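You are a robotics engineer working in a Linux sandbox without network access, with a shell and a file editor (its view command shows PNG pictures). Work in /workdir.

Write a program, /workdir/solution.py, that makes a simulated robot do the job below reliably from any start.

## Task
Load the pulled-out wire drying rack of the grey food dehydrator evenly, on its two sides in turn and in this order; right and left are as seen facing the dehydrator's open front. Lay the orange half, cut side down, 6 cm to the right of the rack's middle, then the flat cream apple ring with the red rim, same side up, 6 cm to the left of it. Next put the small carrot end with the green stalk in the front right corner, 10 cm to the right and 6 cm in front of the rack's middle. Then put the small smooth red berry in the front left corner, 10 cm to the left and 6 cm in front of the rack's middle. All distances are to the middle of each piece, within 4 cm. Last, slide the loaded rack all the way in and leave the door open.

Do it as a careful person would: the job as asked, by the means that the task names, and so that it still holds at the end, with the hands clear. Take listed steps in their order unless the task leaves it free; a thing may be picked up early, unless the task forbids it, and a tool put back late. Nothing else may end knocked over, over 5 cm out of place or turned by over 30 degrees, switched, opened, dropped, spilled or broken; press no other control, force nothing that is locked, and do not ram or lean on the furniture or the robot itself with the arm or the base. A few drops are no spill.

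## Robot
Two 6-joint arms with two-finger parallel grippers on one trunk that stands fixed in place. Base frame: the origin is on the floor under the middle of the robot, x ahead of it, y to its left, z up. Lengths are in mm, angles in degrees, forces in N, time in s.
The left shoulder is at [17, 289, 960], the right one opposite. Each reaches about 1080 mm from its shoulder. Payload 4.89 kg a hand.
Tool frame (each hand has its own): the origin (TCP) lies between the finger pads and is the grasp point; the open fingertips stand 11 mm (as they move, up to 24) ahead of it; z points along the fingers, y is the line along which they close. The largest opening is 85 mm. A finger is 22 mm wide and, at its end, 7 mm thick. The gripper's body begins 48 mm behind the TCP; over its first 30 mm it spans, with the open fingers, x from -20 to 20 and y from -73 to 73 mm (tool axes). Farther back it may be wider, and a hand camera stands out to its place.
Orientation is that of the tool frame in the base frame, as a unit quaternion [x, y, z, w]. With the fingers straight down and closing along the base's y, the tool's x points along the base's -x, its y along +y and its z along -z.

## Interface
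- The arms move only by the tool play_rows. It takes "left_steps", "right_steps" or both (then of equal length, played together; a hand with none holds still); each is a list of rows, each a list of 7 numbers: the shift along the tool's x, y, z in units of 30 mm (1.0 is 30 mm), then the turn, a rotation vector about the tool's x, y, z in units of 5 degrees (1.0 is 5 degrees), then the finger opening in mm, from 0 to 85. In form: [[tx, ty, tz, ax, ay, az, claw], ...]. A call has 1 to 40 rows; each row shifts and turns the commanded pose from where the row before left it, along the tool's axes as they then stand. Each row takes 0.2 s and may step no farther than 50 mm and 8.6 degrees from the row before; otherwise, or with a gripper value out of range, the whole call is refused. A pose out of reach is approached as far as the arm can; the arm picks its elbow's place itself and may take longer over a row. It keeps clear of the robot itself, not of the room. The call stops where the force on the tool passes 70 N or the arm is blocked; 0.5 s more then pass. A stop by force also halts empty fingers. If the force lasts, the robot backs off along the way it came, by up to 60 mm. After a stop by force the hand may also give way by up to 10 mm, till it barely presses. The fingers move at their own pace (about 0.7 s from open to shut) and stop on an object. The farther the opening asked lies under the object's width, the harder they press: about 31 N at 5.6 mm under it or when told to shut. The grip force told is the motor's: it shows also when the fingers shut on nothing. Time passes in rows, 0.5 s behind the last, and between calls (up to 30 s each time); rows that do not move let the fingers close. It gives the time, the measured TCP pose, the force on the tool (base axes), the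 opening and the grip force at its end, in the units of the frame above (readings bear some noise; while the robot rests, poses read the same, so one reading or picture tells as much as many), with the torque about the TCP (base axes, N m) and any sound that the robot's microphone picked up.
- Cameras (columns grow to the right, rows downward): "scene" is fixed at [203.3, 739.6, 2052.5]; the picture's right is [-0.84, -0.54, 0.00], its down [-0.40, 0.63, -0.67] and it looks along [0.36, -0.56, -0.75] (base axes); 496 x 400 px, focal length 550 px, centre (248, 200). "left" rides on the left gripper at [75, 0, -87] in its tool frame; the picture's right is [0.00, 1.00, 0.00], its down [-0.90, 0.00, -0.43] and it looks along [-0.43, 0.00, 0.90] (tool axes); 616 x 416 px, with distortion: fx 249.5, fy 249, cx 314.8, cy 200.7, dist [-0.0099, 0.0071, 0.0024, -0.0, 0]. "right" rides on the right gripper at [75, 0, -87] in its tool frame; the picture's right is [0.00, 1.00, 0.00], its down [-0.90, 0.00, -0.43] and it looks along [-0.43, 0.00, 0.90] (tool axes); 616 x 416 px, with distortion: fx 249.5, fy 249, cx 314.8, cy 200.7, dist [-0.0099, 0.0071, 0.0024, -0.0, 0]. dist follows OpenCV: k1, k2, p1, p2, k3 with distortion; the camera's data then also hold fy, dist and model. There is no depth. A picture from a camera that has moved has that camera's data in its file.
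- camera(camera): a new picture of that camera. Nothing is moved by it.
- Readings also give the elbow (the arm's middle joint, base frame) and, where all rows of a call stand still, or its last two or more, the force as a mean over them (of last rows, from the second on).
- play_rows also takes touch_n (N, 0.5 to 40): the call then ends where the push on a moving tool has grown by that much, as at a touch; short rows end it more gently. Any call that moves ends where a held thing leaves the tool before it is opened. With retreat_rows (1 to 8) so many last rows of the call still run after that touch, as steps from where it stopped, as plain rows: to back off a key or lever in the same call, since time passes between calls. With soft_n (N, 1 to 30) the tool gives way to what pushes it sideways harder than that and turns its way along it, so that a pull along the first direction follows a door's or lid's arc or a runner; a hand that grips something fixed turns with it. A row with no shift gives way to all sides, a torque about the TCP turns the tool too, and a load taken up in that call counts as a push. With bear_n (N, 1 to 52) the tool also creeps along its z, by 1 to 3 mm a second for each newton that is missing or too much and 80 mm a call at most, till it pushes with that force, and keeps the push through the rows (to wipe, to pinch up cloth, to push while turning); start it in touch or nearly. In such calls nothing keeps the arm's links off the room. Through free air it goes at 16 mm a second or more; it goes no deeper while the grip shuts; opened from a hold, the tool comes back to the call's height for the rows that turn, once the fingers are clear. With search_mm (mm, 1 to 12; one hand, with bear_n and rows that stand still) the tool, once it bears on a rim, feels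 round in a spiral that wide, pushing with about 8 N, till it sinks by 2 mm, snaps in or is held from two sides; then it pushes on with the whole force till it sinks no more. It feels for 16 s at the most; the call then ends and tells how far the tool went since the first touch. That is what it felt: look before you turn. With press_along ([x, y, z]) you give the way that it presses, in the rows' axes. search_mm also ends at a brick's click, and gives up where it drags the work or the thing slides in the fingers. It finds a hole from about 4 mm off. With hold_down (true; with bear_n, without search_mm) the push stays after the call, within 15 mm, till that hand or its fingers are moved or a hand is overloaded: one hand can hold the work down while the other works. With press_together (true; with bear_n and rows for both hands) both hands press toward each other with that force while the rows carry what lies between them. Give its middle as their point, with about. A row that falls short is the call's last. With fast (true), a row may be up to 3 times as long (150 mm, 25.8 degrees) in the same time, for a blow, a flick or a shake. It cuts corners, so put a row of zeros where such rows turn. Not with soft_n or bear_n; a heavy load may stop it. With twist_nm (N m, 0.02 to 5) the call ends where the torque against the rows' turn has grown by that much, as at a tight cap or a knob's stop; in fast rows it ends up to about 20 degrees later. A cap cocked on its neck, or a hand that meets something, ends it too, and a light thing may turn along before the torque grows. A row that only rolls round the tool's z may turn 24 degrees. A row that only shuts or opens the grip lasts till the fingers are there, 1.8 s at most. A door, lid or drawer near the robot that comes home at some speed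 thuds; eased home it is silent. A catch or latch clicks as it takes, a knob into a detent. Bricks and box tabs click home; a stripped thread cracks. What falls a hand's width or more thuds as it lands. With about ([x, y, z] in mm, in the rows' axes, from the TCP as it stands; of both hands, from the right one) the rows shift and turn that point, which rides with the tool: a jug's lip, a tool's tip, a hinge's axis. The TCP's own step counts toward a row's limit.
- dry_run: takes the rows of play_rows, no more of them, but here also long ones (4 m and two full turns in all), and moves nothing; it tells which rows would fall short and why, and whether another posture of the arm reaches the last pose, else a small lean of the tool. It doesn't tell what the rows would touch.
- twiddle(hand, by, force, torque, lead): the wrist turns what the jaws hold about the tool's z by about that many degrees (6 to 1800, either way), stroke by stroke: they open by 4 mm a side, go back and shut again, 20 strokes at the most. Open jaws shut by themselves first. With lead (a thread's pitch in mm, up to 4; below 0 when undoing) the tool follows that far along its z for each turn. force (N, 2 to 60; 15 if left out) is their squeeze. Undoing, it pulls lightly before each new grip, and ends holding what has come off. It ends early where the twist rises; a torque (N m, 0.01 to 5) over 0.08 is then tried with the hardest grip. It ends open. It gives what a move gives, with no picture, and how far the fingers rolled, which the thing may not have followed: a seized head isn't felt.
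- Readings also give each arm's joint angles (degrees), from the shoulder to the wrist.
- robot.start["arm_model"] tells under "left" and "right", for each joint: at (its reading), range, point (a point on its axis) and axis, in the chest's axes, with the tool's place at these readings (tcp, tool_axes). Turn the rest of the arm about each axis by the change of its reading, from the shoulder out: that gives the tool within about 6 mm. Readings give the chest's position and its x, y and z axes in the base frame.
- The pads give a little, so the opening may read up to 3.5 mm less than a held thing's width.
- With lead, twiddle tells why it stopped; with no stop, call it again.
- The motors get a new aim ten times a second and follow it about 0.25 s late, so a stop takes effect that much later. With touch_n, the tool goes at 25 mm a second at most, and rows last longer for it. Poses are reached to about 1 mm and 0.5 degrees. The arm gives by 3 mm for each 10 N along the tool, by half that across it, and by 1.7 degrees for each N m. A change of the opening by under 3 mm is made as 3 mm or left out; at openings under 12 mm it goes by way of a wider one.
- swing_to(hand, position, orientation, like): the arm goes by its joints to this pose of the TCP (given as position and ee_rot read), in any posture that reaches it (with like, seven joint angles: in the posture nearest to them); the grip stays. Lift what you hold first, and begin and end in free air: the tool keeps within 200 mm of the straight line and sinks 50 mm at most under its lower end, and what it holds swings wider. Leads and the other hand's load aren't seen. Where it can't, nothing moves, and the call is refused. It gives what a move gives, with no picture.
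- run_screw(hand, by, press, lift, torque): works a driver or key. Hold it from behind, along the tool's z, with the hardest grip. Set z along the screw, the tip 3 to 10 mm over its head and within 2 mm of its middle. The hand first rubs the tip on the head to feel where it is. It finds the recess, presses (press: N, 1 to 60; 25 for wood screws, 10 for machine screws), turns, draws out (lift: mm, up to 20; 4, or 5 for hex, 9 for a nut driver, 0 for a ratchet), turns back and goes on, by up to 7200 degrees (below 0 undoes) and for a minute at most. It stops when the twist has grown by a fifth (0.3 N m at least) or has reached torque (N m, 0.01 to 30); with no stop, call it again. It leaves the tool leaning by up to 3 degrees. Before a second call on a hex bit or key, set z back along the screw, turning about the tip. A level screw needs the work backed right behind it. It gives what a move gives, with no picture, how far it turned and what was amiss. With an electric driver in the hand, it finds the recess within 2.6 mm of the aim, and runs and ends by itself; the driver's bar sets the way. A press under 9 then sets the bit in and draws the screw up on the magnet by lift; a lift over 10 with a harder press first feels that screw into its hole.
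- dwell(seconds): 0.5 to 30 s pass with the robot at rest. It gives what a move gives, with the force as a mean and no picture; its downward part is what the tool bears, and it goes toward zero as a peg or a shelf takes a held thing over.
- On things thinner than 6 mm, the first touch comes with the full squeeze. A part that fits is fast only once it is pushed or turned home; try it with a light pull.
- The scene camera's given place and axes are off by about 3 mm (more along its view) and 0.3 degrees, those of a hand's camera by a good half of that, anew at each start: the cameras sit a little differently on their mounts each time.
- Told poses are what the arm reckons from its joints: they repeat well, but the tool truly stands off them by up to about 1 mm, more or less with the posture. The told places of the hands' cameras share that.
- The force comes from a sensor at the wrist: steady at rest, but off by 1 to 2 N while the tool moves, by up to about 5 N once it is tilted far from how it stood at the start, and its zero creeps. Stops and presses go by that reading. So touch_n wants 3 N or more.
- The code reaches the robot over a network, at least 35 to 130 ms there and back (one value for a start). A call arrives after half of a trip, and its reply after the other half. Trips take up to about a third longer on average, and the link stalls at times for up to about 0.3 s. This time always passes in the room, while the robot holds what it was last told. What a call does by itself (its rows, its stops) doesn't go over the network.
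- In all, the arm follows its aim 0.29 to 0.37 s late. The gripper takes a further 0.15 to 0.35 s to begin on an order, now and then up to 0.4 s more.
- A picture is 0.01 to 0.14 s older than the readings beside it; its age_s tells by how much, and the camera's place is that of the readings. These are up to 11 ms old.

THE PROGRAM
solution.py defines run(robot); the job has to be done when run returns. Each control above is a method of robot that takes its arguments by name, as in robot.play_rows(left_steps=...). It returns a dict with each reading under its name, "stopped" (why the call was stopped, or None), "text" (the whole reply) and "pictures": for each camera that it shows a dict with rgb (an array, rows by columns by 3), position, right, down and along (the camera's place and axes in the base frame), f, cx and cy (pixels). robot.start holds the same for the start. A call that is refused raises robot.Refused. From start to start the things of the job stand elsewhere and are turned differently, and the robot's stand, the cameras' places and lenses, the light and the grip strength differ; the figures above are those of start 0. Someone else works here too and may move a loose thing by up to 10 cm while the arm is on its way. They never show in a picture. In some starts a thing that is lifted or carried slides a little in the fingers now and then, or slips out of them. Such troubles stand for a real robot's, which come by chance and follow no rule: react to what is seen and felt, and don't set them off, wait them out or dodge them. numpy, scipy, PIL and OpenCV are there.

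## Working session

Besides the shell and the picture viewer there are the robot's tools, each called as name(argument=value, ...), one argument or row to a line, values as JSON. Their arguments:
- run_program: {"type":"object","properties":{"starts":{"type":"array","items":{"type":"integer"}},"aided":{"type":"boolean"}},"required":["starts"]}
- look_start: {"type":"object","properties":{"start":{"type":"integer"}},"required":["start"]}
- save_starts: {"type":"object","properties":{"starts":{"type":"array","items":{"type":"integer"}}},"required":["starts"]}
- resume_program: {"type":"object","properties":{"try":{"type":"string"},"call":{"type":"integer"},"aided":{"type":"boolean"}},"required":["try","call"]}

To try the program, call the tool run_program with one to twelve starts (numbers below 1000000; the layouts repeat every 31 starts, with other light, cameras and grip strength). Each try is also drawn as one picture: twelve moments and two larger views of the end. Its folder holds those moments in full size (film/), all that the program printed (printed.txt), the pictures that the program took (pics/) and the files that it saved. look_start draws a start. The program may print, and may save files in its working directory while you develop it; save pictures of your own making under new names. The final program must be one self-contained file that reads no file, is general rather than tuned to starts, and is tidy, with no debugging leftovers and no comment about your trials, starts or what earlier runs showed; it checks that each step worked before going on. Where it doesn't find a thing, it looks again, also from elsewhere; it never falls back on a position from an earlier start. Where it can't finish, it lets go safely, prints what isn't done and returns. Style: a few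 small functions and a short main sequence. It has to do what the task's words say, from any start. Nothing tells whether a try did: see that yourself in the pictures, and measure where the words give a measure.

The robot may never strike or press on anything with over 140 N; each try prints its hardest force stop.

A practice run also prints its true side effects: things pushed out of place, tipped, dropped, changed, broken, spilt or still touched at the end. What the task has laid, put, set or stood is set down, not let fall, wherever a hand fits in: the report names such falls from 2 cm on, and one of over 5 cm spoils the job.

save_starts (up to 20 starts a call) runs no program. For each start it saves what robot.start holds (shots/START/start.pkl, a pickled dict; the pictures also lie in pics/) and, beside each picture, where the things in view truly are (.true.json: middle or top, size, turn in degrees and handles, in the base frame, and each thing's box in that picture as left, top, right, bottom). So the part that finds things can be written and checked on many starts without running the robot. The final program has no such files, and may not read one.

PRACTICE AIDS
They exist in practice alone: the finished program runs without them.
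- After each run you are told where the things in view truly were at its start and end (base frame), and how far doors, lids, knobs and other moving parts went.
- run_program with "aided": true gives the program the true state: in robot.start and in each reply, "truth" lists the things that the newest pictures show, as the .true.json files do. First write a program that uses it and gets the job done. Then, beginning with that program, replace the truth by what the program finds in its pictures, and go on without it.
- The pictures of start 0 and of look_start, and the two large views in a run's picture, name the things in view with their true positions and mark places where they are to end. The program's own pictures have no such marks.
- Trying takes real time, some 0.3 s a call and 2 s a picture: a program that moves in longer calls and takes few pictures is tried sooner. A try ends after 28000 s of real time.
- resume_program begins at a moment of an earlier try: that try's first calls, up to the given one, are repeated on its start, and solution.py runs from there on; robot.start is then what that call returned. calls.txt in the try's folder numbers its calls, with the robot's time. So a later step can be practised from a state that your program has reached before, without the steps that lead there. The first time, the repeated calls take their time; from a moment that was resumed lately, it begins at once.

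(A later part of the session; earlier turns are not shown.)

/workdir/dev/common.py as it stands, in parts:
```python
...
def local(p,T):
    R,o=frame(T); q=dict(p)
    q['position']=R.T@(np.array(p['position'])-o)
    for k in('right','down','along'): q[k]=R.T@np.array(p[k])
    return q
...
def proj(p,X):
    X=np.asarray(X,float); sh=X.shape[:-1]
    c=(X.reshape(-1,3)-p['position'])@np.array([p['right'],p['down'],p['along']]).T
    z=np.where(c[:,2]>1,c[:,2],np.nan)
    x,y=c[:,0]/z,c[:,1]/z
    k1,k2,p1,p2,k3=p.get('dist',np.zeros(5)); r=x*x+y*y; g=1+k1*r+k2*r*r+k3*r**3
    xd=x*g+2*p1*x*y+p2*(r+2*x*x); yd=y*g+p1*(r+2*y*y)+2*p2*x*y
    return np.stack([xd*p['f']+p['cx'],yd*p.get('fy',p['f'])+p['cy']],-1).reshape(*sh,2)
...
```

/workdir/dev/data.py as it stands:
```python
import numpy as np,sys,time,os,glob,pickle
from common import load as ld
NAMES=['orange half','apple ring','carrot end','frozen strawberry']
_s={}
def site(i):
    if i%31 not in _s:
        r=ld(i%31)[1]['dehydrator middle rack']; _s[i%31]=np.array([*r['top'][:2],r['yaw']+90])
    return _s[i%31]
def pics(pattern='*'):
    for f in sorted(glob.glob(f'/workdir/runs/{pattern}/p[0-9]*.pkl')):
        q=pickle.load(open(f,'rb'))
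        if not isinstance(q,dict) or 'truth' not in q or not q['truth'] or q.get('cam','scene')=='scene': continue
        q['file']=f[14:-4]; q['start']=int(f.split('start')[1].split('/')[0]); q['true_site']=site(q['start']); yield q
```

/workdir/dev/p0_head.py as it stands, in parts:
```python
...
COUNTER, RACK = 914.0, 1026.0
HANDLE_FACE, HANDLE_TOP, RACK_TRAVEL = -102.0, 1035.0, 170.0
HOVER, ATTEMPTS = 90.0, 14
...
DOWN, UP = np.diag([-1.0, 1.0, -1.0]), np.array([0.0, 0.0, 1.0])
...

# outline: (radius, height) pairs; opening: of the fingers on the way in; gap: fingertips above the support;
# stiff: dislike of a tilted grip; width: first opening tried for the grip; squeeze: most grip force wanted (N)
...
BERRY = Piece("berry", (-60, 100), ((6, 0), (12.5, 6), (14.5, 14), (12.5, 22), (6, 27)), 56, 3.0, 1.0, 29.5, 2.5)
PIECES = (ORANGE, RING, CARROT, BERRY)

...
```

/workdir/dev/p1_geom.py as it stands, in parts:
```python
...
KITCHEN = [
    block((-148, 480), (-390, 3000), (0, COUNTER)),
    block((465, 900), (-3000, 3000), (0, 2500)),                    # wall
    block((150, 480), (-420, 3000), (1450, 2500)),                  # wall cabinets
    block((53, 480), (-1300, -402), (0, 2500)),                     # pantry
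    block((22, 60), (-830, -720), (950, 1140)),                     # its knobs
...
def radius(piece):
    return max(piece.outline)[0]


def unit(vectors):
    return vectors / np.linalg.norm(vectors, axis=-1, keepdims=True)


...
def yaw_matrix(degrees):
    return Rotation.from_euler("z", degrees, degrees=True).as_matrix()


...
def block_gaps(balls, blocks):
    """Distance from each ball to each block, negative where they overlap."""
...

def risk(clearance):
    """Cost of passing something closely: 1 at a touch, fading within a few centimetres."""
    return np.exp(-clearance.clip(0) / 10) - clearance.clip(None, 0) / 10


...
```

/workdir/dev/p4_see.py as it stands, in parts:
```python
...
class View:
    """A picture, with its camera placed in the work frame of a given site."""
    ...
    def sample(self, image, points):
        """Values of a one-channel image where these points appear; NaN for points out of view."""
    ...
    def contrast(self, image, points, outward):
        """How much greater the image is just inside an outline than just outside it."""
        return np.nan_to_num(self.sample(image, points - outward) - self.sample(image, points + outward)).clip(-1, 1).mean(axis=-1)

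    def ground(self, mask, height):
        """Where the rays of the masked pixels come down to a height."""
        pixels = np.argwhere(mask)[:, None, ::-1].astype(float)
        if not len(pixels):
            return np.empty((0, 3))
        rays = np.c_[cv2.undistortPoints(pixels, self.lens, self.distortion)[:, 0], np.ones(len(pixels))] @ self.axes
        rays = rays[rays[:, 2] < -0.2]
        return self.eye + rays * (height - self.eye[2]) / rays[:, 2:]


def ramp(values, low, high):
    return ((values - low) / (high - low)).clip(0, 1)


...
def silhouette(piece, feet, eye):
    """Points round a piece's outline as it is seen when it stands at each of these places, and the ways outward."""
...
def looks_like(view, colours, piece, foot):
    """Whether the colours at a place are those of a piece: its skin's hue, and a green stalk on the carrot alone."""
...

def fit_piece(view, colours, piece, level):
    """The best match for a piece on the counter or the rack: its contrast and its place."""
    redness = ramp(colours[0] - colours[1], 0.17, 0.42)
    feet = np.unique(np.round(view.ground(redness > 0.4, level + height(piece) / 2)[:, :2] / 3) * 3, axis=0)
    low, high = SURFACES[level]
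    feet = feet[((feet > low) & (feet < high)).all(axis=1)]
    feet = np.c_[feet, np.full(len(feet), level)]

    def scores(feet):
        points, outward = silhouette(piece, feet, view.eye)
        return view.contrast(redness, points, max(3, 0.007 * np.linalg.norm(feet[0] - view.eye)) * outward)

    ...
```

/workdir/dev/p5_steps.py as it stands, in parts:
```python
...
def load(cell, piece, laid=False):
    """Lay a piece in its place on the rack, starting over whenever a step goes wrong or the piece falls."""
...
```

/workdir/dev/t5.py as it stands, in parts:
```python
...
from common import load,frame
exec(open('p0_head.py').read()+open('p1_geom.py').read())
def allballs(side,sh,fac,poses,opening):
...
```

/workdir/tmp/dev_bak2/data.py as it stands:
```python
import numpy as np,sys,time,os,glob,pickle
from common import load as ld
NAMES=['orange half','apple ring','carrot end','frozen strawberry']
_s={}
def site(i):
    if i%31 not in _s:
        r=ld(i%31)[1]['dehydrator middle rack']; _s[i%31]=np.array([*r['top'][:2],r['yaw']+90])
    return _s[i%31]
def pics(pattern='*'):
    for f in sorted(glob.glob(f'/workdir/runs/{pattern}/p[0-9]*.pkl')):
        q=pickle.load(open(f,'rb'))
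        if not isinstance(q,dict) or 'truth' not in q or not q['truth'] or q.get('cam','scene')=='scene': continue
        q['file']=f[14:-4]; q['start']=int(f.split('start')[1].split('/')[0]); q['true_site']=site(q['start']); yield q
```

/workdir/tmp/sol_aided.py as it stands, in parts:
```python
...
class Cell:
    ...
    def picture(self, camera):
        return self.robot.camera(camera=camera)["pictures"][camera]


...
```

```bash
cd /workdir/dev; python - <<'E'
s=open('p4_see.py').read()
a=s.index('def fit_piece')
s=s[:a]+'''def matches(view, colours, piece, level):
    """Places on the counter or on the rack where a piece fits the picture, each with the contrast along its outline."""
    redness = ramp(colours[0] - colours[1], 0.17, 0.42)

    def fit(feet):
        points, outward = silhouette(piece, feet, view.eye)
        return view.contrast(redness, points, outward * np.maximum(3, np.linalg.norm(points - view.eye, axis=-1, keepdims=True) / 150))

    feet = np.unique(np.round(view.ground(redness > 0.4, level + height(piece) / 2)[:, :2] / 3) * 3, axis=0)
    feet = feet[((feet > SURFACES[level][0]) & (feet < SURFACES[level][1])).all(axis=1)]
    feet = np.c_[feet, np.full(len(feet), level)]
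    scores = fit(feet)
    while scores.max(initial=0) > 0.3:
        near = feet[scores.argmax()] + np.array(list(product(range(-4, 5), range(-4, 5), [0])))
        fits = fit(near)
        foot = np.r_[np.average(near[:, :2], axis=0, weights=np.exp(fits / 0.02)), level]
        scores[np.linalg.norm(feet - foot, axis=1) < radius(piece)] = 0
        if fits.max() > 0.35 and looks_like(view, colours, piece, foot) and not hidden(foot + 12 * UP, view.eye, 3):
            yield fits.max(), piece, foot


def find_pieces(view):
    """The place of each piece that a picture shows; the best match claims its patch of the picture."""
    colours, found = view.colours(0.5), {}
    options = [match for piece in PIECES for level in SURFACES for match in matches(view, colours, piece, level)]
    for _, piece, foot in sorted(options, key=lambda match: -match[0]):
        sight = unit(foot + UP * height(piece) / 2 - view.eye)
        if piece not in found and all(np.linalg.norm(np.cross(place + UP * height(rival) / 2 - view.eye, sight)) > 0.6 * radius(rival)
                                      for rival, place in found.items()):
            found[piece] = foot
    return found
'''
s=s.replace("rays = rays[rays[:, 2] < -0.2]","rays = rays[(rays[:, 2] < -0.2) & (height < self.eye[2])]")
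open('p4_see.py','w').write(s)

s=open('p0_head.py').read()
a=s.index('# outline:'); b=s.index('PIECES =')
s=s[:a]+'''# outline: (radius, height) pairs; hue: range of its skin's colour, 0 for red and 1 for yellow;
# opening: of the fingers on the way in; gap: fingertips above the support; stiff: dislike of a tilted grip;
# width: first opening tried for the grip; squeeze: most grip force wanted (N)
Piece = namedtuple("Piece", "name goal outline hue opening gap stiff width squeeze")
ORANGE = Piece("orange half", (0, -60), ((36, 0), (34.5, 10), (30, 20), (22, 28.5), (10, 34.6)), (0.5, 1), 85, 1.0, 1.0, 67.4, 10.0)
RING = Piece("apple ring", (0, 60), ((33.3, 0), (33.3, 6)), (-1, 0.33), 85, 0.5, 2.0, 66.5, 4.0)
CARROT = Piece("carrot end", (-60, -100), ((14, 0), (13, 14), (4, 20)), (0.25, 0.7), 56, 2.0, 1.0, 27.5, 6.0)
BERRY = Piece("berry", (-60, 100), ((6, 0), (12.5, 6), (14.5, 14), (12.5, 22), (6, 27)), (0.25, 0.62), 56, 3.0, 1.0, 29.5, 2.5)
'''+s[b:]
s=s.replace("HANDLE_FACE, HANDLE_TOP","SURFACES = {COUNTER: ((-155, -395), (450, 1100)), RACK: ((-100, -145), (180, 145))}      # least and most x, y\nHANDLE_FACE, HANDLE_TOP")
open('p0_head.py','w').write(s)

s=open('p1_geom.py').read()
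s=s.replace('''def unit(vectors):''','''def height(piece):
    return piece.outline[-1][1]


def unit(vectors):''')
s=s.replace('''def risk(clearance):''','''def hidden(spot, eyes, margin):
    """Whether the line from a spot to each eye comes within a margin of anything in the kitchen."""
    line = spot + (eyes - spot)[..., None, :] * np.linspace(0, 1, 50)[:, None]
    return block_gaps(np.concatenate([line, np.full_like(line[..., :1], margin)], axis=-1), KITCHEN).min(axis=(-1, -2)) < 0


def risk(clearance):''')
open('p1_geom.py','w').write(s)
E
cat > t_food.py <<'E'
from data import *
import warnings; warnings.simplefilter('error')
exec(''.join(open(f'/workdir/dev/{n}.py').read() for n in ['p0_head','p1_geom','p2_cell','p4_see']))
np.set_printoptions(suppress=True,precision=1,linewidth=200)
N=dict(zip(PIECES,NAMES)); out=[]
for k,q in enumerate(pics(sys.argv[2] if len(sys.argv)>2 else '*')):
    if k%2!=int(sys.argv[1]) or q['load']: continue
    s=q['true_site']; v=View(q['pic'],s); t0=time.time(); found=find_pieces(v); dt=time.time()-t0
    T={t['name']:t for t in q['truth']}; col=v.colours(0.5)
    for p in PIECES:
        t=T.get(N[p]); true=None
        if t: true=(np.array(t['centre'])-s*[1,1,0])@yaw_matrix(s[2])
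        sc=max([m[0] for lv in SURFACES for m in matches(v,col,p,lv) if p in found and np.allclose(m[2],found[p])],default=0) if p in found else 0
        out.append(dict(file=q['file'],tag=q['tag'],piece=p.name,true=true,found=found.get(p),eye=v.eye,score=sc,dt=dt,tilt=t and t['tilt'],hid=true is not None and bool(hidden(true+4*UP,v.eye,0)),inview=true is not None and bool(np.isfinite(v.sample(col[0],true[None]))[0])))
pickle.dump(out,open(f'../tmp/food{sys.argv[1]}.pkl','wb'))
E
cat > r_food.py <<'E'
import pickle,numpy as np,collections
np.set_printoptions(suppress=True,precision=1,linewidth=200)
R=sum([pickle.load(open(f'../tmp/food{k}.pkl','rb')) for k in (0,1)],[]); print(len(R)//4,'pictures; time',np.percentile([r['dt'] for r in R],[50,100]))
E=collections.defaultdict(list); bad=[]; miss=[]
for r in R:
    t,f=r['true'],r['found']
    if f is not None:
        if t is None: bad.append(r); continue
        d=np.linalg.norm(t-r['eye']); e=f[:2]-t[:2]
        if abs(t[2]-12-f[2])>25 or np.hypot(*e)>6+d/60: bad.append(r); continue
        E[r['piece'],int(np.digitize(d,[190,260,400,600]))].append([np.hypot(*e),r['score'],e@(t-r['eye'])[:2]/np.hypot(*(t-r['eye'])[:2])])
    elif t is not None and r['inview'] and not r['hid']:
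        d=np.linalg.norm(t-r['eye'])
        if (t-r['eye'])[2]/d<-0.4 and d<700: miss.append(r)
for k,v in sorted(E.items()):
    v=np.array(v); print(k,len(v),'err',np.percentile(v[:,0],[50,90,100]),'radial %.1f'%v[:,2].mean(),'score %.2f %.2f %.2f'%tuple(np.percentile(v[:,1],[0,10,50])))
print('BAD',len(bad))
for r in bad: print(r['file'],r['tag'][:28],r['piece'],r['true'],r['found'],'%.2f'%r['score'],r['eye'])
print('MISS',len(miss)); pickle.dump((bad,miss),open('../tmp/badmiss.pkl','wb'))
E
(OMP_NUM_THREADS=1 python t_food.py 0 & OMP_NUM_THREADS=1 python t_food.py 1; wait); python r_food.py
```

```text
Exception ignored in: <_io.FileIO name='/workdir/dev/p0_head.py' mode='rb' closefd=True>
Traceback (most recent call last):
  File "/workdir/dev/t_food.py", line 3, in <genexpr>
Exception ignored in: <_io.FileIO name='/workdir/dev/p0_head.py' mode='rb' closefd=True>
    exec(''.join(open(f'/workdir/dev/{n}.py').read() for n in ['p0_head','p1_geom','p2_cell','p4_see']))
Traceback (most recent call last):
ResourceWarning: unclosed file <_io.TextIOWrapper name='/workdir/dev/p0_head.py' mode='r' encoding='UTF-8'>
  File "/workdir/dev/t_food.py", line 3, in <genexpr>
Exception ignored in: <_io.FileIO name='/workdir/dev/p1_geom.py' mode='rb' closefd=True>
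Traceback (most recent call last):
  File "/workdir/dev/t_food.py", line 3, in <genexpr>
    exec(''.join(open(f'/workdir/dev/{n}.py').read() for n in ['p0_head','p1_geom','p2_cell','p4_see']))
ResourceWarning: unclosed file <_io.TextIOWrapper name='/workdir/dev/p1_geom.py' mode='r' encoding='UTF-8'>
Exception ignored in: <_io.FileIO name='/workdir/dev/p2_cell.py' mode='rb' closefd=True>
Traceback (most recent call last):
  File "/workdir/dev/t_food.py", line 3, in <genexpr>
    exec(''.join(open(f'/workdir/dev/{n}.py').read() for n in ['p0_head','p1_geom','p2_cell','p4_see']))
ResourceWarning: unclosed file <_io.TextIOWrapper name='/workdir/dev/p0_head.py' mode='r' encoding='UTF-8'>
    exec(''.join(open(f'/workdir/dev/{n}.py').read() for n in ['p0_head','p1_geom','p2_cell','p4_see']))
ResourceWarning: unclosed file <_io.TextIOWrapper name='/workdir/dev/p2_cell.py' mode='r' encoding='UTF-8'>
Exception ignored in: <_io.FileIO name='/workdir/dev/p1_geom.py' mode='rb' closefd=True>
Traceback (most recent call last):
  File "/workdir/dev/t_food.py", line 3, in <genexpr>
Exception ignored in: <_io.FileIO name='/workdir/dev/p4_see.py' mode='rb' closefd=True>
Traceback (most recent call last):
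  File "/workdir/dev/t_food.py", line 3, in <genexpr>
    exec(''.join(open(f'/workdir/dev/{n}.py').read() for n in ['p0_head','p1_geom','p2_cell','p4_see']))
ResourceWarning: unclosed file <_io.TextIOWrapper name='/workdir/dev/p4_see.py' mode='r' encoding='UTF-8'>
    exec(''.join(open(f'/workdir/dev/{n}.py').read() for n in ['p0_head','p1_geom','p2_cell','p4_see']))
ResourceWarning: unclosed file <_io.TextIOWrapper name='/workdir/dev/p1_geom.py' mode='r' encoding='UTF-8'>
Exception ignored in: <_io.FileIO name='/workdir/dev/p2_cell.py' mode='rb' closefd=True>
Traceback (most recent call last):
  File "/workdir/dev/t_food.py", line 3, in <genexpr>
    exec(''.join(open(f'/workdir/dev/{n}.py').read() for n in ['p0_head','p1_geom','p2_cell','p4_see']))
ResourceWarning: unclosed file <_io.TextIOWrapper name='/workdir/dev/p2_cell.py' mode='r' encoding='UTF-8'>
Exception ignored in: <_io.FileIO name='/workdir/dev/p4_see.py' mode='rb' closefd=True>
Traceback (most recent call last):
  File "/workdir/dev/t_food.py", line 3, in <genexpr>
    exec(''.join(open(f'/workdir/dev/{n}.py').read() for n in ['p0_head','p1_geom','p2_cell','p4_see']))
ResourceWarning: unclosed file <_io.TextIOWrapper name='/workdir/dev/p4_see.py' mode='r' encoding='UTF-8'>
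Exception ignored in: <_io.FileIO name='/workdir/runs/003_start0/p01_right_over.pkl' mode='rb' closefd=True>
Traceback (most recent call last):
  File "/workdir/dev/data.py", line 11, in pics
    q=pickle.load(open(f,'rb'))
ResourceWarning: unclosed file <_io.BufferedReader name='/workdir/runs/003_start0/p01_right_over.pkl'>
Exception ignored in: <_io.FileIO name='/workdir/runs/003_start0/p02_left_over.pkl' mode='rb' closefd=True>
Traceback (most recent call last):
  File "/workdir/dev/data.py", line 11, in pics
    q=pickle.load(open(f,'rb'))
ResourceWarning: unclosed file <_io.BufferedReader name='/workdir/runs/003_start0/p02_left_over.pkl'>
Exception ignored in: <_io.FileIO name='/workdir/runs/003_start0/p01_right_over.pkl' mode='rb' closefd=True>
Traceback (most recent call last):
  File "/workdir/dev/data.py", line 11, in pics
    q=pickle.load(open(f,'rb'))
ResourceWarning: unclosed file <_io.BufferedReader name='/workdir/runs/003_start0/p01_right_over.pkl'>
Exception ignored in: <_io.FileIO name='/workdir/runs/003_start0/p03_right_rack.pkl' mode='rb' closefd=True>
Traceback (most recent call last):
  File "/workdir/dev/data.py", line 11, in pics
    q=pickle.load(open(f,'rb'))
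ResourceWarning: unclosed file <_io.BufferedReader name='/workdir/runs/003_start0/p03_right_rack.pkl'>
Exception ignored in: <_io.FileIO name='/workdir/runs/003_start0/p02_left_over.pkl' mode='rb' closefd=True>
Traceback (most recent call last):
  File "/workdir/dev/data.py", line 11, in pics
    q=pickle.load(open(f,'rb'))
ResourceWarning: unclosed file <_io.BufferedReader name='/workdir/runs/003_start0/p02_left_over.pkl'>
Exception ignored in: <_io.FileIO name='/workdir/runs/003_start0/p04_right_rackfront.pkl' mode='rb' closefd=True>
Traceback (most recent call last):
  File "/workdir/dev/data.py", line 11, in pics
Exception ignored in: <_io.FileIO name='/workdir/runs/003_start0/p03_right_rack.pkl' mode='rb' closefd=True>
Traceback (most recent call last):
  File "/workdir/dev/data.py", line 11, in pics
    q=pickle.load(open(f,'rb'))
ResourceWarning: unclosed file <_io.BufferedReader name='/workdir/runs/003_start0/p04_right_rackfront.pkl'>
    q=pickle.load(open(f,'rb'))
ResourceWarning: unclosed file <_io.BufferedReader name='/workdir/runs/003_start0/p03_right_rack.pkl'>
Exception ignored in: <_io.FileIO name='/workdir/runs/003_start0/p05_right_upper.pkl' mode='rb' closefd=True>
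Traceback (most recent call last):
  File "/workdir/dev/data.py", line 11, in pics
    q=pickle.load(open(f,'rb'))
ResourceWarning: unclosed file <_io.BufferedReader name='/workdir/runs/003_start0/p05_right_upper.pkl'>
Exception ignored in: <_io.FileIO name='/workdir/runs/003_start0/p04_right_rackfront.pkl' mode='rb' closefd=True>
Traceback (most recent call last):
  File "/workdir/dev/data.py", line 11, in pics
    q=pickle.load(open(f,'rb'))
ResourceWarning: unclosed file <_io.BufferedReader name='/workdir/runs/003_start0/p04_right_rackfront.pkl'>
Exception ignored in: <_io.FileIO name='/workdir/runs/003_start0/p05_right_upper.pkl' mode='rb' closefd=True>
Traceback (most recent call last):
  File "/workdir/dev/data.py", line 11, in pics
Exception ignored in: <_io.FileIO name='/workdir/runs/003_start0/p06_right_food.pkl' mode='rb' closefd=True>
Traceback (most recent call last):
  File "/workdir/dev/data.py", line 11, in pics
    q=pickle.load(open(f,'rb'))
ResourceWarning: unclosed file <_io.BufferedReader name='/workdir/runs/003_start0/p05_right_upper.pkl'>
    q=pickle.load(open(f,'rb'))
ResourceWarning: unclosed file <_io.BufferedReader name='/workdir/runs/003_start0/p06_right_food.pkl'>
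Exception ignored in: <_io.FileIO name='/workdir/runs/003_start0/p06_right_food.pkl' mode='rb' closefd=True>
Traceback (most recent call last):
  File "/workdir/dev/data.py", line 11, in pics
    q=pickle.load(open(f,'rb'))
ResourceWarning: unclosed file <_io.BufferedReader name='/workdir/runs/003_start0/p06_right_food.pkl'>
Exception ignored in: <_io.FileIO name='/workdir/runs/003_start0/p07_right_food.pkl' mode='rb' closefd=True>
Traceback (most recent call last):
  File "/workdir/dev/data.py", line 11, in pics
    q=pickle.load(open(f,'rb'))
ResourceWarning: unclosed file <_io.BufferedReader name='/workdir/runs/003_start0/p07_right_food.pkl'>
Exception ignored in: <_io.FileIO name='/workdir/runs/003_start0/p07_right_food.pkl' mode='rb' closefd=True>
Traceback (most recent call last):
  File "/workdir/dev/data.py", line 11, in pics
    q=pickle.load(open(f,'rb'))
ResourceWarning: unclosed file <_io.BufferedReader name='/workdir/runs/003_start0/p07_right_food.pkl'>
Exception ignored in: <_io.FileIO name='/workdir/runs/003_start0/p08_left_food.pkl' mode='rb' closefd=True>
Traceback (most recent call last):
  File "/workdir/dev/data.py", line 11, in pics
    q=pickle.load(open(f,'rb'))
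ResourceWarning: unclosed file <_io.BufferedReader name='/workdir/runs/003_start0/p08_left_food.pkl'>
Exception ignored in: <_io.FileIO name='/workdir/runs/003_start0/p08_left_food.pkl' mode='rb' closefd=True>
Traceback (most recent call last):
  File "/workdir/dev/data.py", line 11, in pics
    q=pickle.load(open(f,'rb'))
ResourceWarning: unclosed file <_io.BufferedReader name='/workdir/runs/003_start0/p08_left_food.pkl'>
Exception ignored in: <_io.FileIO name='/workdir/runs/003_start0/p09_left_food.pkl' mode='rb' closefd=True>
Exception ignored in: <_io.FileIO name='/workdir/runs/003_start0/p09_left_food.pkl' mode='rb' closefd=True>
Traceback (most recent call last):
Traceback (most recent call last):
  File "/workdir/dev/data.py", line 11, in pics
  File "/workdir/dev/data.py", line 11, in pics
    q=pickle.load(open(f,'rb'))
ResourceWarning: unclosed file <_io.BufferedReader name='/workdir/runs/003_start0/p09_left_food.pkl'>
ResourceWarning: unclosed file <_io.BufferedReader name='/workdir/runs/003_start0/p09_left_food.pkl'>
Exception ignored in: <_io.FileIO name='/workdir/runs/003_start0/p10_right_hand.pkl' mode='rb' closefd=True>
Traceback (most recent call last):
  File "/workdir/dev/data.py", line 11, in pics
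    q=pickle.load(open(f,'rb'))
ResourceWarning: unclosed file <_io.BufferedReader name='/workdir/runs/003_start0/p10_right_hand.pkl'>
Exception ignored in: <_io.FileIO name='/workdir/runs/003_start0/p10_right_hand.pkl' mode='rb' closefd=True>
Traceback (most recent call last):
  File "/workdir/dev/data.py", line 11, in pics
    q=pickle.load(open(f,'rb'))
ResourceWarning: unclosed file <_io.BufferedReader name='/workdir/runs/003_start0/p10_right_hand.pkl'>
Exception ignored in: <_io.FileIO name='/workdir/runs/003_start0/p11_right_hand.pkl' mode='rb' closefd=True>
Traceback (most recent call last):
  File "/workdir/dev/data.py", line 11, in pics
    q=pickle.load(open(f,'rb'))
ResourceWarning: unclosed file <_io.BufferedReader name='/workdir/runs/003_start0/p11_right_hand.pkl'>
Exception ignored in: <_io.FileIO name='/workdir/runs/003_start0/p12_right_hand.pkl' mode='rb' closefd=True>
Traceback (most recent call last):
  File "/workdir/dev/data.py", line 11, in pics
    q=pickle.load(open(f,'rb'))
ResourceWarning: unclosed file <_io.BufferedReader name='/workdir/runs/003_start0/p12_right_hand.pkl'>
Exception ignored in: <_io.FileIO name='/workdir/runs/003_start0/p13_right_hand.pkl' mode='rb' closefd=True>
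Traceback (most recent call last):
  File "/workdir/dev/data.py", line 11, in pics
    q=pickle.load(open(f,'rb'))
ResourceWarning: unclosed file <_io.BufferedReader name='/workdir/runs/003_start0/p13_right_hand.pkl'>
Exception ignored in: <_io.FileIO name='/workdir/runs/003_start0/p11_right_hand.pkl' mode='rb' closefd=True>
Traceback (most recent call last):
  File "/workdir/dev/data.py", line 11, in pics
    q=pickle.load(open(f,'rb'))
ResourceWarning: unclosed file <_io.BufferedReader name='/workdir/runs/003_start0/p11_right_hand.pkl'>
Exception ignored in: <_io.FileIO name='/workdir/runs/003_start0/p12_right_hand.pkl' mode='rb' closefd=True>
Traceback (most recent call last):
  File "/workdir/dev/data.py", line 11, in pics
    q=pickle.load(open(f,'rb'))
ResourceWarning: unclosed file <_io.BufferedReader name='/workdir/runs/003_start0/p12_right_hand.pkl'>
Exception ignored in: <_io.FileIO name='/workdir/runs/003_start0/p13_right_hand.pkl' mode='rb' closefd=True>
Traceback (most recent call last):
  File "/workdir/dev/data.py", line 11, in pics
    q=pickle.load(open(f,'rb'))
ResourceWarning: unclosed file <_io.BufferedReader name='/workdir/runs/003_start0/p13_right_hand.pkl'>
Exception ignored in: <_io.FileIO name='/workdir/runs/003_start0/p14_scene_.pkl' mode='rb' closefd=True>
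Traceback (most recent call last):
  File "/workdir/dev/data.py", line 11, in pics
    q=pickle.load(open(f,'rb'))
ResourceWarning: unclosed file <_io.BufferedReader name='/workdir/runs/003_start0/p14_scene_.pkl'>
Exception ignored in: <_io.FileIO name='/workdir/runs/003_start0/p14_scene_.pkl' mode='rb' closefd=True>
Traceback (most recent call last):
  File "/workdir/dev/data.py", line 11, in pics
    q=pickle.load(open(f,'rb'))
ResourceWarning: unclosed file <_io.BufferedReader name='/workdir/runs/003_start0/p14_scene_.pkl'>
Exception ignored in: <_io.FileIO name='/workdir/runs/004_start0/p001.pkl' mode='rb' closefd=True>
Traceback (most recent call last):
  File "/workdir/dev/data.py", line 11, in pics
    q=pickle.load(open(f,'rb'))
ResourceWarning: unclosed file <_io.BufferedReader name='/workdir/runs/004_start0/p001.pkl'>
Exception ignored in: <_io.FileIO name='/workdir/runs/004_start0/p001.pkl' mode='rb' closefd=True>
Traceback (most recent call last):
  File "/workdir/dev/data.py", line 11, in pics
    q=pickle.load(open(f,'rb'))
ResourceWarning: unclosed file <_io.BufferedReader name='/workdir/runs/004_start0/p001.pkl'>
Exception ignored in: <_io.FileIO name='/workdir/shots/0/start.pkl' mode='rb' closefd=True>
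Traceback (most recent call last):
  File "/workdir/dev/common.py", line 3, in load
    d=pickle.load(open(f'/workdir/shots/{i}/start.pkl','rb'))
ResourceWarning: unclosed file <_io.BufferedReader name='/workdir/shots/0/start.pkl'>
Exception ignored in: <_io.FileIO name='/workdir/shots/0/pics/000_scene.true.json' mode='rb' closefd=True>
Traceback (most recent call last):
  File "/workdir/dev/common.py", line 6, in load
    for t in json.load(open(f'/workdir/shots/{i}/pics/000_{c}.true.json'))['things']: T[t['name']]=t
ResourceWarning: unclosed file <_io.TextIOWrapper name='/workdir/shots/0/pics/000_scene.true.json' mode='r' encoding='UTF-8'>
Exception ignored in: <_io.FileIO name='/workdir/shots/0/pics/000_left.true.json' mode='rb' closefd=True>
Traceback (most recent call last):
  File "/workdir/dev/common.py", line 6, in load
    for t in json.load(open(f'/workdir/shots/{i}/pics/000_{c}.true.json'))['things']: T[t['name']]=t
ResourceWarning: unclosed file <_io.TextIOWrapper name='/workdir/shots/0/pics/000_left.true.json' mode='r' encoding='UTF-8'>
Exception ignored in: <_io.FileIO name='/workdir/shots/0/start.pkl' mode='rb' closefd=True>
Traceback (most recent call last):
  File "/workdir/dev/common.py", line 3, in load
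Exception ignored in: <_io.FileIO name='/workdir/shots/0/pics/000_right.true.json' mode='rb' closefd=True>
Traceback (most recent call last):
  File "/workdir/dev/common.py", line 6, in load
    d=pickle.load(open(f'/workdir/shots/{i}/start.pkl','rb'))
ResourceWarning: unclosed file <_io.BufferedReader name='/workdir/shots/0/start.pkl'>
    for t in json.load(open(f'/workdir/shots/{i}/pics/000_{c}.true.json'))['things']: T[t['name']]=t
ResourceWarning: unclosed file <_io.TextIOWrapper name='/workdir/shots/0/pics/000_right.true.json' mode='r' encoding='UTF-8'>
Exception ignored in: <_io.FileIO name='/workdir/shots/0/pics/000_scene.true.json' mode='rb' closefd=True>
Traceback (most recent call last):
  File "/workdir/dev/common.py", line 6, in load
    for t in json.load(open(f'/workdir/shots/{i}/pics/000_{c}.true.json'))['things']: T[t['name']]=t
ResourceWarning: unclosed file <_io.TextIOWrapper name='/workdir/shots/0/pics/000_scene.true.json' mode='r' encoding='UTF-8'>
Exception ignored in: <_io.FileIO name='/workdir/shots/0/pics/000_left.true.json' mode='rb' closefd=True>
Traceback (most recent call last):
  File "/workdir/dev/common.py", line 6, in load
    for t in json.load(open(f'/workdir/shots/{i}/pics/000_{c}.true.json'))['things']: T[t['name']]=t
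ResourceWarning: unclosed file <_io.TextIOWrapper name='/workdir/shots/0/pics/000_left.true.json' mode='r' encoding='UTF-8'>
Exception ignored in: <_io.FileIO name='/workdir/shots/0/pics/000_right.true.json' mode='rb' closefd=True>
Traceback (most recent call last):
  File "/workdir/dev/common.py", line 6, in load
    for t in json.load(open(f'/workdir/shots/{i}/pics/000_{c}.true.json'))['things']: T[t['name']]=t
ResourceWarning: unclosed file <_io.TextIOWrapper name='/workdir/shots/0/pics/000_right.true.json' mode='r' encoding='UTF-8'>
Exception ignored in: <_io.FileIO name='/workdir/runs/004_start0/p002.pkl' mode='rb' closefd=True>
Traceback (most recent call last):
  File "/workdir/dev/data.py", line 11, in pics
    q=pickle.load(open(f,'rb'))
ResourceWarning: unclosed file <_io.BufferedReader name='/workdir/runs/004_start0/p002.pkl'>
Traceback (most recent call last):
  File "/workdir/dev/t_food.py", line 7, in <module>
    if k%2!=int(sys.argv[1]) or q['load']: continue
                                ~^^^^^^^^
KeyError: 'load'
Traceback (most recent call last):
  File "/workdir/dev/t_food.py", line 7, in <module>
    if k%2!=int(sys.argv[1]) or q['load']: continue
                                ~^^^^^^^^
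KeyError: 'load'
Traceback (most recent call last):
  File "/workdir/dev/r_food.py", line 3, in <module>
    R=sum([pickle.load(open(f'../tmp/food{k}.pkl','rb')) for k in (0,1)],[]); print(len(R)//4,'pictures; time',np.percentile([r['dt'] for r in R],[50,100]))
                       ~~~~^^^^^^^^^^^^^^^^^^^^^^^^^^^^
FileNotFoundError: [Errno 2] No such file or directory: '../tmp/food0.pkl'
```

```bash
cd /workdir/dev; sed -i "s/warnings.simplefilter('error')/warnings.simplefilter('error',RuntimeWarning)/; s/or q\['load'\]/or q.get('load') or 'tag' not in q/" t_food.py
(OMP_NUM_THREADS=1 python t_food.py 0 2>&1 | tail -8 & OMP_NUM_THREADS=1 python t_food.py 1 2>&1 | tail -8; wait); python r_food.py | head -90
```

```text
Traceback (most recent call last):
  File "/workdir/dev/t_food.py", line 7, in <module>
    if k%2!=int(sys.argv[1]) or q.get('load') or 'tag' not in q: continue
                                ~~~~~^^^^^^^^
ValueError: The truth value of an array with more than one element is ambiguous. Use a.any() or a.all()
Traceback (most recent call last):
  File "/workdir/dev/t_food.py", line 7, in <module>
    if k%2!=int(sys.argv[1]) or q.get('load') or 'tag' not in q: continue
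                                ~~~~~^^^^^^^^
ValueError: The truth value of an array with more than one element is ambiguous. Use a.any() or a.all()Traceback (most recent call last):
  File "/workdir/dev/r_food.py", line 3, in <module>
    R=sum([pickle.load(open(f'../tmp/food{k}.pkl','rb')) for k in (0,1)],[]); print(len(R)//4,'pictures; time',np.percentile([r['dt'] for r in R],[50,100]))
                       ~~~~^^^^^^^^^^^^^^^^^^^^^^^^^^^^
FileNotFoundError: [Errno 2] No such file or directory: '../tmp/food0.pkl'
```

```bash
cd /workdir/dev; sed -i "s/or q.get('load') or/or np.size(q.get('load',[]))>1 or/" t_food.py
(OMP_NUM_THREADS=1 python t_food.py 0 2>&1 | tail -8 & OMP_NUM_THREADS=1 python t_food.py 1 2>&1 | tail -8; wait); python r_food.py | head -90
```

```text
492 pictures; time [0.1 0.4]
('apple ring', 0) 36 err [2.4 3.9 4.2] radial 1.2 score 0.60 0.94 1.00
('apple ring', 1) 78 err [2.4 3.8 4.6] radial 0.7 score 0.72 0.96 1.00
('apple ring', 2) 42 err [2.9 4.5 5.3] radial 0.1 score 0.49 0.55 0.87
('apple ring', 3) 21 err [2.2 4.9 5.9] radial -0.7 score 0.50 0.68 0.87
('apple ring', 4) 1 err [1.1 1.1 1.1] radial 0.7 score 0.82 0.82 0.82
('berry', 0) 31 err [1.9 3.5 4.4] radial -0.5 score 0.49 0.73 0.99
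('berry', 1) 47 err [2.1 3.7 4.7] radial -1.0 score 0.40 0.73 0.96
('berry', 2) 28 err [ 3.1  8.3 11.2] radial -1.2 score 0.89 0.91 0.98
('berry', 3) 12 err [ 3.4  5.8 11.5] radial -3.4 score 0.80 0.87 0.96
('berry', 4) 10 err [ 4.9  7.9 14.6] radial -3.5 score 0.95 0.98 1.00
('carrot end', 0) 30 err [1.8 3.  5.5] radial 0.3 score 0.58 0.96 1.00
('carrot end', 1) 49 err [1.6 3.  3.5] radial -0.1 score 0.63 0.93 1.00
('carrot end', 2) 56 err [2.1 5.2 6.8] radial -0.6 score 0.62 0.86 0.92
('carrot end', 3) 65 err [2.4 5.1 9.1] radial 0.3 score 0.53 0.87 0.93
('carrot end', 4) 21 err [1.9 4.3 8.1] radial 0.1 score 0.87 0.88 0.90
('orange half', 0) 40 err [2.2 4.4 4.9] radial -0.6 score 0.54 0.91 0.97
('orange half', 1) 96 err [2.1 3.8 4.5] radial -1.0 score 0.73 0.87 0.99
('orange half', 2) 53 err [2.5 4.6 5. ] radial -0.7 score 0.50 0.60 0.90
('orange half', 3) 47 err [2.5 4.5 6.7] radial -1.5 score 0.60 0.89 0.95
('orange half', 4) 21 err [3.8 7.6 8. ] radial -2.1 score 0.51 0.71 0.96
BAD 110
004_start0/p001 survey berry [-92. 313. 927.] [  12.7 -299.8  914. ] 0.87 [-353.5  -59.7 1444.7]
005_start0/p002 survey berry [-92. 313. 927.] [ 116.7 -279.8  914. ] 0.40 [-217.4 -251.6 1322. ]
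005_start0/p018 down berry [-92. 313. 927.] [ -30.7  -27.8 1026. ] 0.53 [-105.5   95.7 1115.4]
005_start0/p024 lift carrot end [  13. -300. 1028.] [  91.8 -340.8  914. ] 0.51 [ -50.1 -246.3 1124.6]
005_start0/p024 lift berry [-92. 313. 927.] [  63.2 -354.7  914. ] 0.46 [ -50.1 -246.3 1124.6]
005_start0/p026 down berry [-92. 313. 927.] [  10.4  -58.  1026. ] 0.57 [-138.1 -130.3 1132.4]
009_start1/p003 look/search/load/run berry [ 47. 582. 927.] [ 125.5 -237.4  914. ] 0.38 [-198.7 -268.  1347.7]
009_start1/p025 look/put/load/run berry [ 47. 582. 927.] [ -18.6  -84.  1026. ] 0.39 [-162.6 -136.1 1227.6]
009_start21/p021 look/put/load/run berry [ -6.4 466.  927. ] [ -29.   -84.9 1026. ] 0.41 [-163.9 -135.9 1228.9]
009_start21/p023 look/take/load/run apple ring [ -12.7   60.8 1029. ] [ 17.3 454.  914. ] 0.41 [-135.5  417.2 1026.4]
009_start21/p031 look/search/load/run berry [ -63.6  108.9 1037. ] [ -23.3  -90.8 1026. ] 0.36 [ -71.9 -269.2 1298.6]
009_start21/p037 look/search/load/run berry [ -63.6  108.9 1037. ] [  -6.4  -91.5 1026. ] 0.46 [-128.1 -335.4 1236.4]
009_start21/p043 look/search/load/run berry [ -63.6  108.9 1037. ] [  -6.5  -88.8 1026. ] 0.43 [-132.4 -302.4 1236.1]
009_start5/p001 find_dehydrator/run/<module> berry [-124.  500.  927.] [ 199.  -230.8  914. ] 0.48 [-315.     0.2 1446.4]
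009_start5/p018 look/put/load/run berry [-124.  500.  927.] [ -22.9  -86.  1026. ] 0.44 [-145.2 -129.  1236.7]
009_start9/p003 look/search/load/run berry [-105.  323.  927.] [ -53.9 -144.5  914. ] 0.36 [-200.7 -269.4 1349.3]
009_start9/p005 look/take/load/run berry [-105.  323.  927.] [ -29.1 -191.1  914. ] 0.50 [ -83.9 -294.5 1005.1]
009_start9/p013 look/put/load/run berry [-105.  323.  927.] [  -3.   -37.6 1026. ] 0.49 [-105.   114.2 1221.2]
019_start18/p001 find_dehydrator/run/run/<mod berry [-35. 358. 927.] [ 202.7 -232.9  914. ] 0.48 [-309.    -1.1 1395.2]
019_start18/p011 look/reach_for/take/load berry [-35. 358. 927.] [ 220.8 -281.2  914. ] 0.37 [ 155.9 -284.6 1126.2]
019_start18/p017 look/search/load/run berry [-35. 358. 927.] [ 183.5 -277.   914. ] 0.38 [-189.  -268.  1330.9]
019_start18/p029 look/put/load/run orange half [ -11.  -60. 1044.] [  45.9 -160.7  914. ] 0.51 [ -90.9  133.3 1256.8]
019_start21/p008 look/put/load/run berry [ -6.4 466.  927. ] [ -45.6  -56.7 1026. ] 0.50 [-206.8   58.1 1100.7]
019_start7/p002 look/search/load/run berry [-49. 243. 927.] [ 183.4 -282.2  914. ] 0.39 [-190.6 -271.4 1328.6]
019_start7/p014 look/put/load/run berry [-49. 243. 927.] [ -27.7  -86.2 1026. ] 0.37 [-119.7 -149.  1243.4]
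025_start11/p001 find_dehydrator/run/run/<mod berry [-19. 258. 927.] [ 191.5 -233.5  914. ] 0.49 [-306.6   -0.9 1394.6]
025_start11/p011 look/put/load/run berry [-19. 258. 927.] [ -20.1  -86.2 1026. ] 0.42 [-119.6 -170.2 1236.3]
025_start12/p001 find_dehydrator/run/run/<mod berry [ 11. 306. 927.] [ 169.7 -271.   914. ] 0.47 [-307.5   -2.1 1394.8]
025_start12/p013 look/put/load/run berry [ 11. 306. 927.] [ -27.   -84.6 1026. ] 0.40 [-152.3 -149.4 1227.9]
025_start17/p001 find_dehydrator/run/run/<mod berry [-132.  495.  927.] [ 191.1 -244.4  914. ] 0.53 [-238.    -0.3 1443.2]
025_start18/p001 find_dehydrator/run/run/<mod berry [-35. 358. 927.] [ 203.8 -233.7  914. ] 0.47 [-308.7   -0.4 1394.9]
025_start18/p007 look/reach_for/take/load berry [-35. 358. 927.] [  26.4 -278.9  914. ] 0.45 [ -55.4 -349.8 1016.7]
025_start18/p019 look/search/load/run berry [-35. 358. 927.] [ -62.3  146.3 1026. ] 0.48 [-131.2 -423.2 1328.2]
025_start18/p021 look/search/load/run berry [-35. 358. 927.] [ 44.5 101.6 914. ] 0.41 [-265.3 -197.8 1394. ]
025_start18/p025 look/search/load/run berry [-35. 358. 927.] [ -11.1  -85.8 1026. ] 0.37 [-164.9 -168.4 1326.6]
025_start21/p001 find_dehydrator/run/run/<mod berry [ -6.4 466.  927. ] [ -84.5 -306.3  914. ] 0.39 [-241.2    1.1 1442.8]
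025_start21/p003 look/reach_for/take/load berry [ -6.4 466.  927. ] [-103.2 -354.1  914. ] 0.37 [-233.  -406.1 1064.2]
025_start21/p007 look/reach_for/take/load berry [ -6.4 466.  927. ] [-48.7 459.5 914. ] 0.51 [-219.2  430.8  957.7]
025_start21/p011 look/put/load/run berry [ -6.4 466.  927. ] [ -25.4  -85.5 1026. ] 0.40 [-124.6 -136.2 1243.6]
025_start21/p013 look/reach_for/take/load apple ring [ -10.6   60.1 1029. ] [ 17.5 453.5 914. ] 0.44 [-139.2  429.5 1014.7]
025_start29/p005 look/search/load/run berry [-29. 611. 927.] [  85.2 -278.5  914. ] 0.36 [-190.1 -268.6 1331. ]
025_start29/p017 look/put/load/run berry [-29. 611. 927.] [ -23.   -84.5 1026. ] 0.41 [-117.8 -166.3 1236.3]
027_start1/p011 look/put/load/run berry [ 47. 582. 927.] [  -7.6  -81.6 1026. ] 0.35 [-137.2 -143.3 1236.4]
027_start18/p002 look/search/load/run berry [-35. 358. 927.] [ 212.8 -281.3  914. ] 0.40 [-188.2 -269.  1331.8]
027_start18/p014 look/put/load/run orange half [ -12.  -59. 1044.] [  44.  -163.5  914. ] 0.53 [ -89.3  131.7 1257.1]
027_start2/p008 look/put/load/run berry [-20. 555. 927.] [  -3.4  -36.2 1026. ] 0.42 [-111.6  117.  1212.3]
027_start2/p014 look/put/load/run orange half [ -12.  -59. 1044.] [  40.4 -146.4  914. ] 0.38 [ -96.9  145.1 1251.6]
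027_start21/p006 look/reach_for/take/load berry [ -6.4 466.  927. ] [-102.6 -341.5  914. ] 0.40 [-230.6 -391.4 1063.7]
027_start21/p010 look/reach_for/take/load berry [ -6.4 466.  927. ] [-48.6 459.5 914. ] 0.50 [-219.9  430.3  958. ]
027_start21/p014 look/put/load/run berry [ -6.4 466.  927. ] [ -22.7 -273.5  914. ] 0.42 [-121.8   99.2 1212. ]
027_start29/p002 look/search/load/run berry [-29. 611. 927.] [ 182.7 -237.2  914. ] 0.39 [-189.8 -268.6 1330. ]
027_start29/p004 look/reach_for/take/load berry [-29. 611. 927.] [ 157.1 -301.9  914. ] 0.44 [ 139.2 -252.9 1079.3]
027_start29/p006 look/reach_for/take/load berry [-29. 611. 927.] [ 154.5 -308.3  914. ] 0.40 [ 127.2 -302.3 1083.6]
027_start29/p010 look/put/load/run berry [-29. 611. 927.] [  -9.7  -36.  1026. ] 0.41 [-120.8   98.1 1213.4]
027_start29/p016 look/put/load/run orange half [ -12.  -60. 1044.] [  29.2 -141.2  914. ] 0.40 [ -88.5  132.5 1257.1]
027_start3/p004 look/reach_for/take/load berry [ 38. 412. 927.] [ -96.7 -240.   914. ] 0.45 [-197.  -265.8 1016.3]
027_start7/p002 look/search/load/run berry [-49. 243. 927.] [ 183.2 -282.5  914. ] 0.40 [-192.7 -270.9 1330.1]
032_start3/p002 look/reach_for/take/_run berry [ 38. 412. 927.] [ 24.4 418.7 914. ] 0.42 [-199.   564.2 1079.7]
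032_start4/p001 look/search/_run/run berry [-103.  595.  927.] [ -44.6 -253.9  914. ] 0.57 [-305.2   34.5 1283. ]
004_start0/p002 survey berry [-92. 313. 927.] [ 115.3 -279.   914. ] 0.40 [-217.5 -251.4 1321.9]
005_start0/p001 survey berry [-92. 313. 927.] [  12.5 -299.3  914. ] 0.87 [-353.3  -60.5 1444.4]
005_start0/p009 over berry [-92. 313. 927.] [ -75.4  122.1 1026. ] 0.36 [-152.5 -112.2 1187.7]
005_start0/p025 over carrot end [ -67. -103. 1140.] [  32.9  -81.2 1026. ] 0.46 [-145.1 -132.1 1236.1]
005_start0/p025 over berry [-92. 313. 927.] [   6.6  -86.4 1026. ] 0.46 [-145.1 -132.1 1236.1]
005_start0/p027 placed berry [-92. 313. 927.] [ -23.1  -82.5 1026. ] 0.41 [-144.8 -134.  1236.6]
005_start0/p033 over berry [ -82.  106. 1140.] [  -5.7 -225.6  914. ] 0.55 [-177.7  143.  1221. ]
005_start0/p035 placed berry [ -60.  100. 1039.] [ 17.7  73.2 914. ] 0.61 [-176.9  145.  1222.2]
009_start1/p006 look/search/load/run berry [ 47. 582. 927.] [ 116.3 -288.5  914. ] 0.41 [-199.3 -268.1 1347.9]
```

```bash
cd /workdir/dev; cat > v_case.py <<'E'
from data import *
exec(''.join(open(f'/workdir/dev/{n}.py').read() for n in ['p0_head','p1_geom','p2_cell','p4_see']))
from common import proj
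P={p.name:p for p in PIECES}
def tile(r,which):
    q=pickle.load(open(f"/workdir/runs/{r['file']}.pkl",'rb')); s=site(int(r['file'].split('start')[1].split('/')[0])); p=q['pic']; piece=P[r['piece']]
    tb=lambda X:X@yaw_matrix(s[2]).T+s*[1,1,0]
    c=tb(r[which]+(UP*height(piece)/2 if which=='found' else 0)); uv=proj(p,c); h=max(radius(piece)*1.7,40)*250/((c-p['position'])@p['along']); n=75
    M=np.array([[-h/n,0,uv[0]+h],[0,-h/n,uv[1]+h]]); im=cv2.warpAffine(p['rgb'],M,(2*n,2*n),flags=cv2.INTER_CUBIC|cv2.WARP_INVERSE_MAP)[...,::-1].copy()
    if r['found'] is not None:
        for u in proj(p,tb(silhouette(piece,r['found'][None],r['eye'])[0][0])):
            if np.isfinite(u).all(): cv2.circle(im,tuple(np.round((uv+h-u)*n/h).astype(int)),1,(255,255,0),-1)
    cv2.putText(im,r['file'].replace('_start','s'),(1,10),0,.38,(0,255,0)); cv2.putText(im,f"{r['piece'][:6]} {r['score']:.2f} {np.linalg.norm(c-p['position']):.0f}",(1,2*n-4),0,.38,(0,255,0)); return im
R=sum([pickle.load(open(f'../tmp/food{k}.pkl','rb')) for k in (0,1)],[]); bad,miss=pickle.load(open('../tmp/badmiss.pkl','rb'))
B={(r['file'],r['piece']) for r in bad}
if sys.argv[1]=='low': L=[tile(r,'found') for r in R if r['found'] is not None and (r['file'],r['piece']) not in B and r['score']<float(sys.argv[2]) and np.linalg.norm(r['found']-r['eye'])<float(sys.argv[3])]
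if sys.argv[1]=='bad': L=[tile(r,'found') for r in bad if r['score']>float(sys.argv[2])]
if sys.argv[1]=='miss': L=[tile(r,'true') for r in sorted(miss,key=lambda r:np.linalg.norm(r['true']-r['eye']))]
print(len(L)); L=L[:60]
while len(L)%10: L.append(L[0]*0)
cv2.imwrite(sys.argv[-1],np.vstack([np.hstack(L[k:k+10]) for k in range(0,len(L),10)]))
E
python v_case.py low 0.8 300 ../tmp/a.png; python v_case.py bad 0.5 ../tmp/b.png;  python v_case.py miss ../tmp/c.png
```

```text
41
16
48
```

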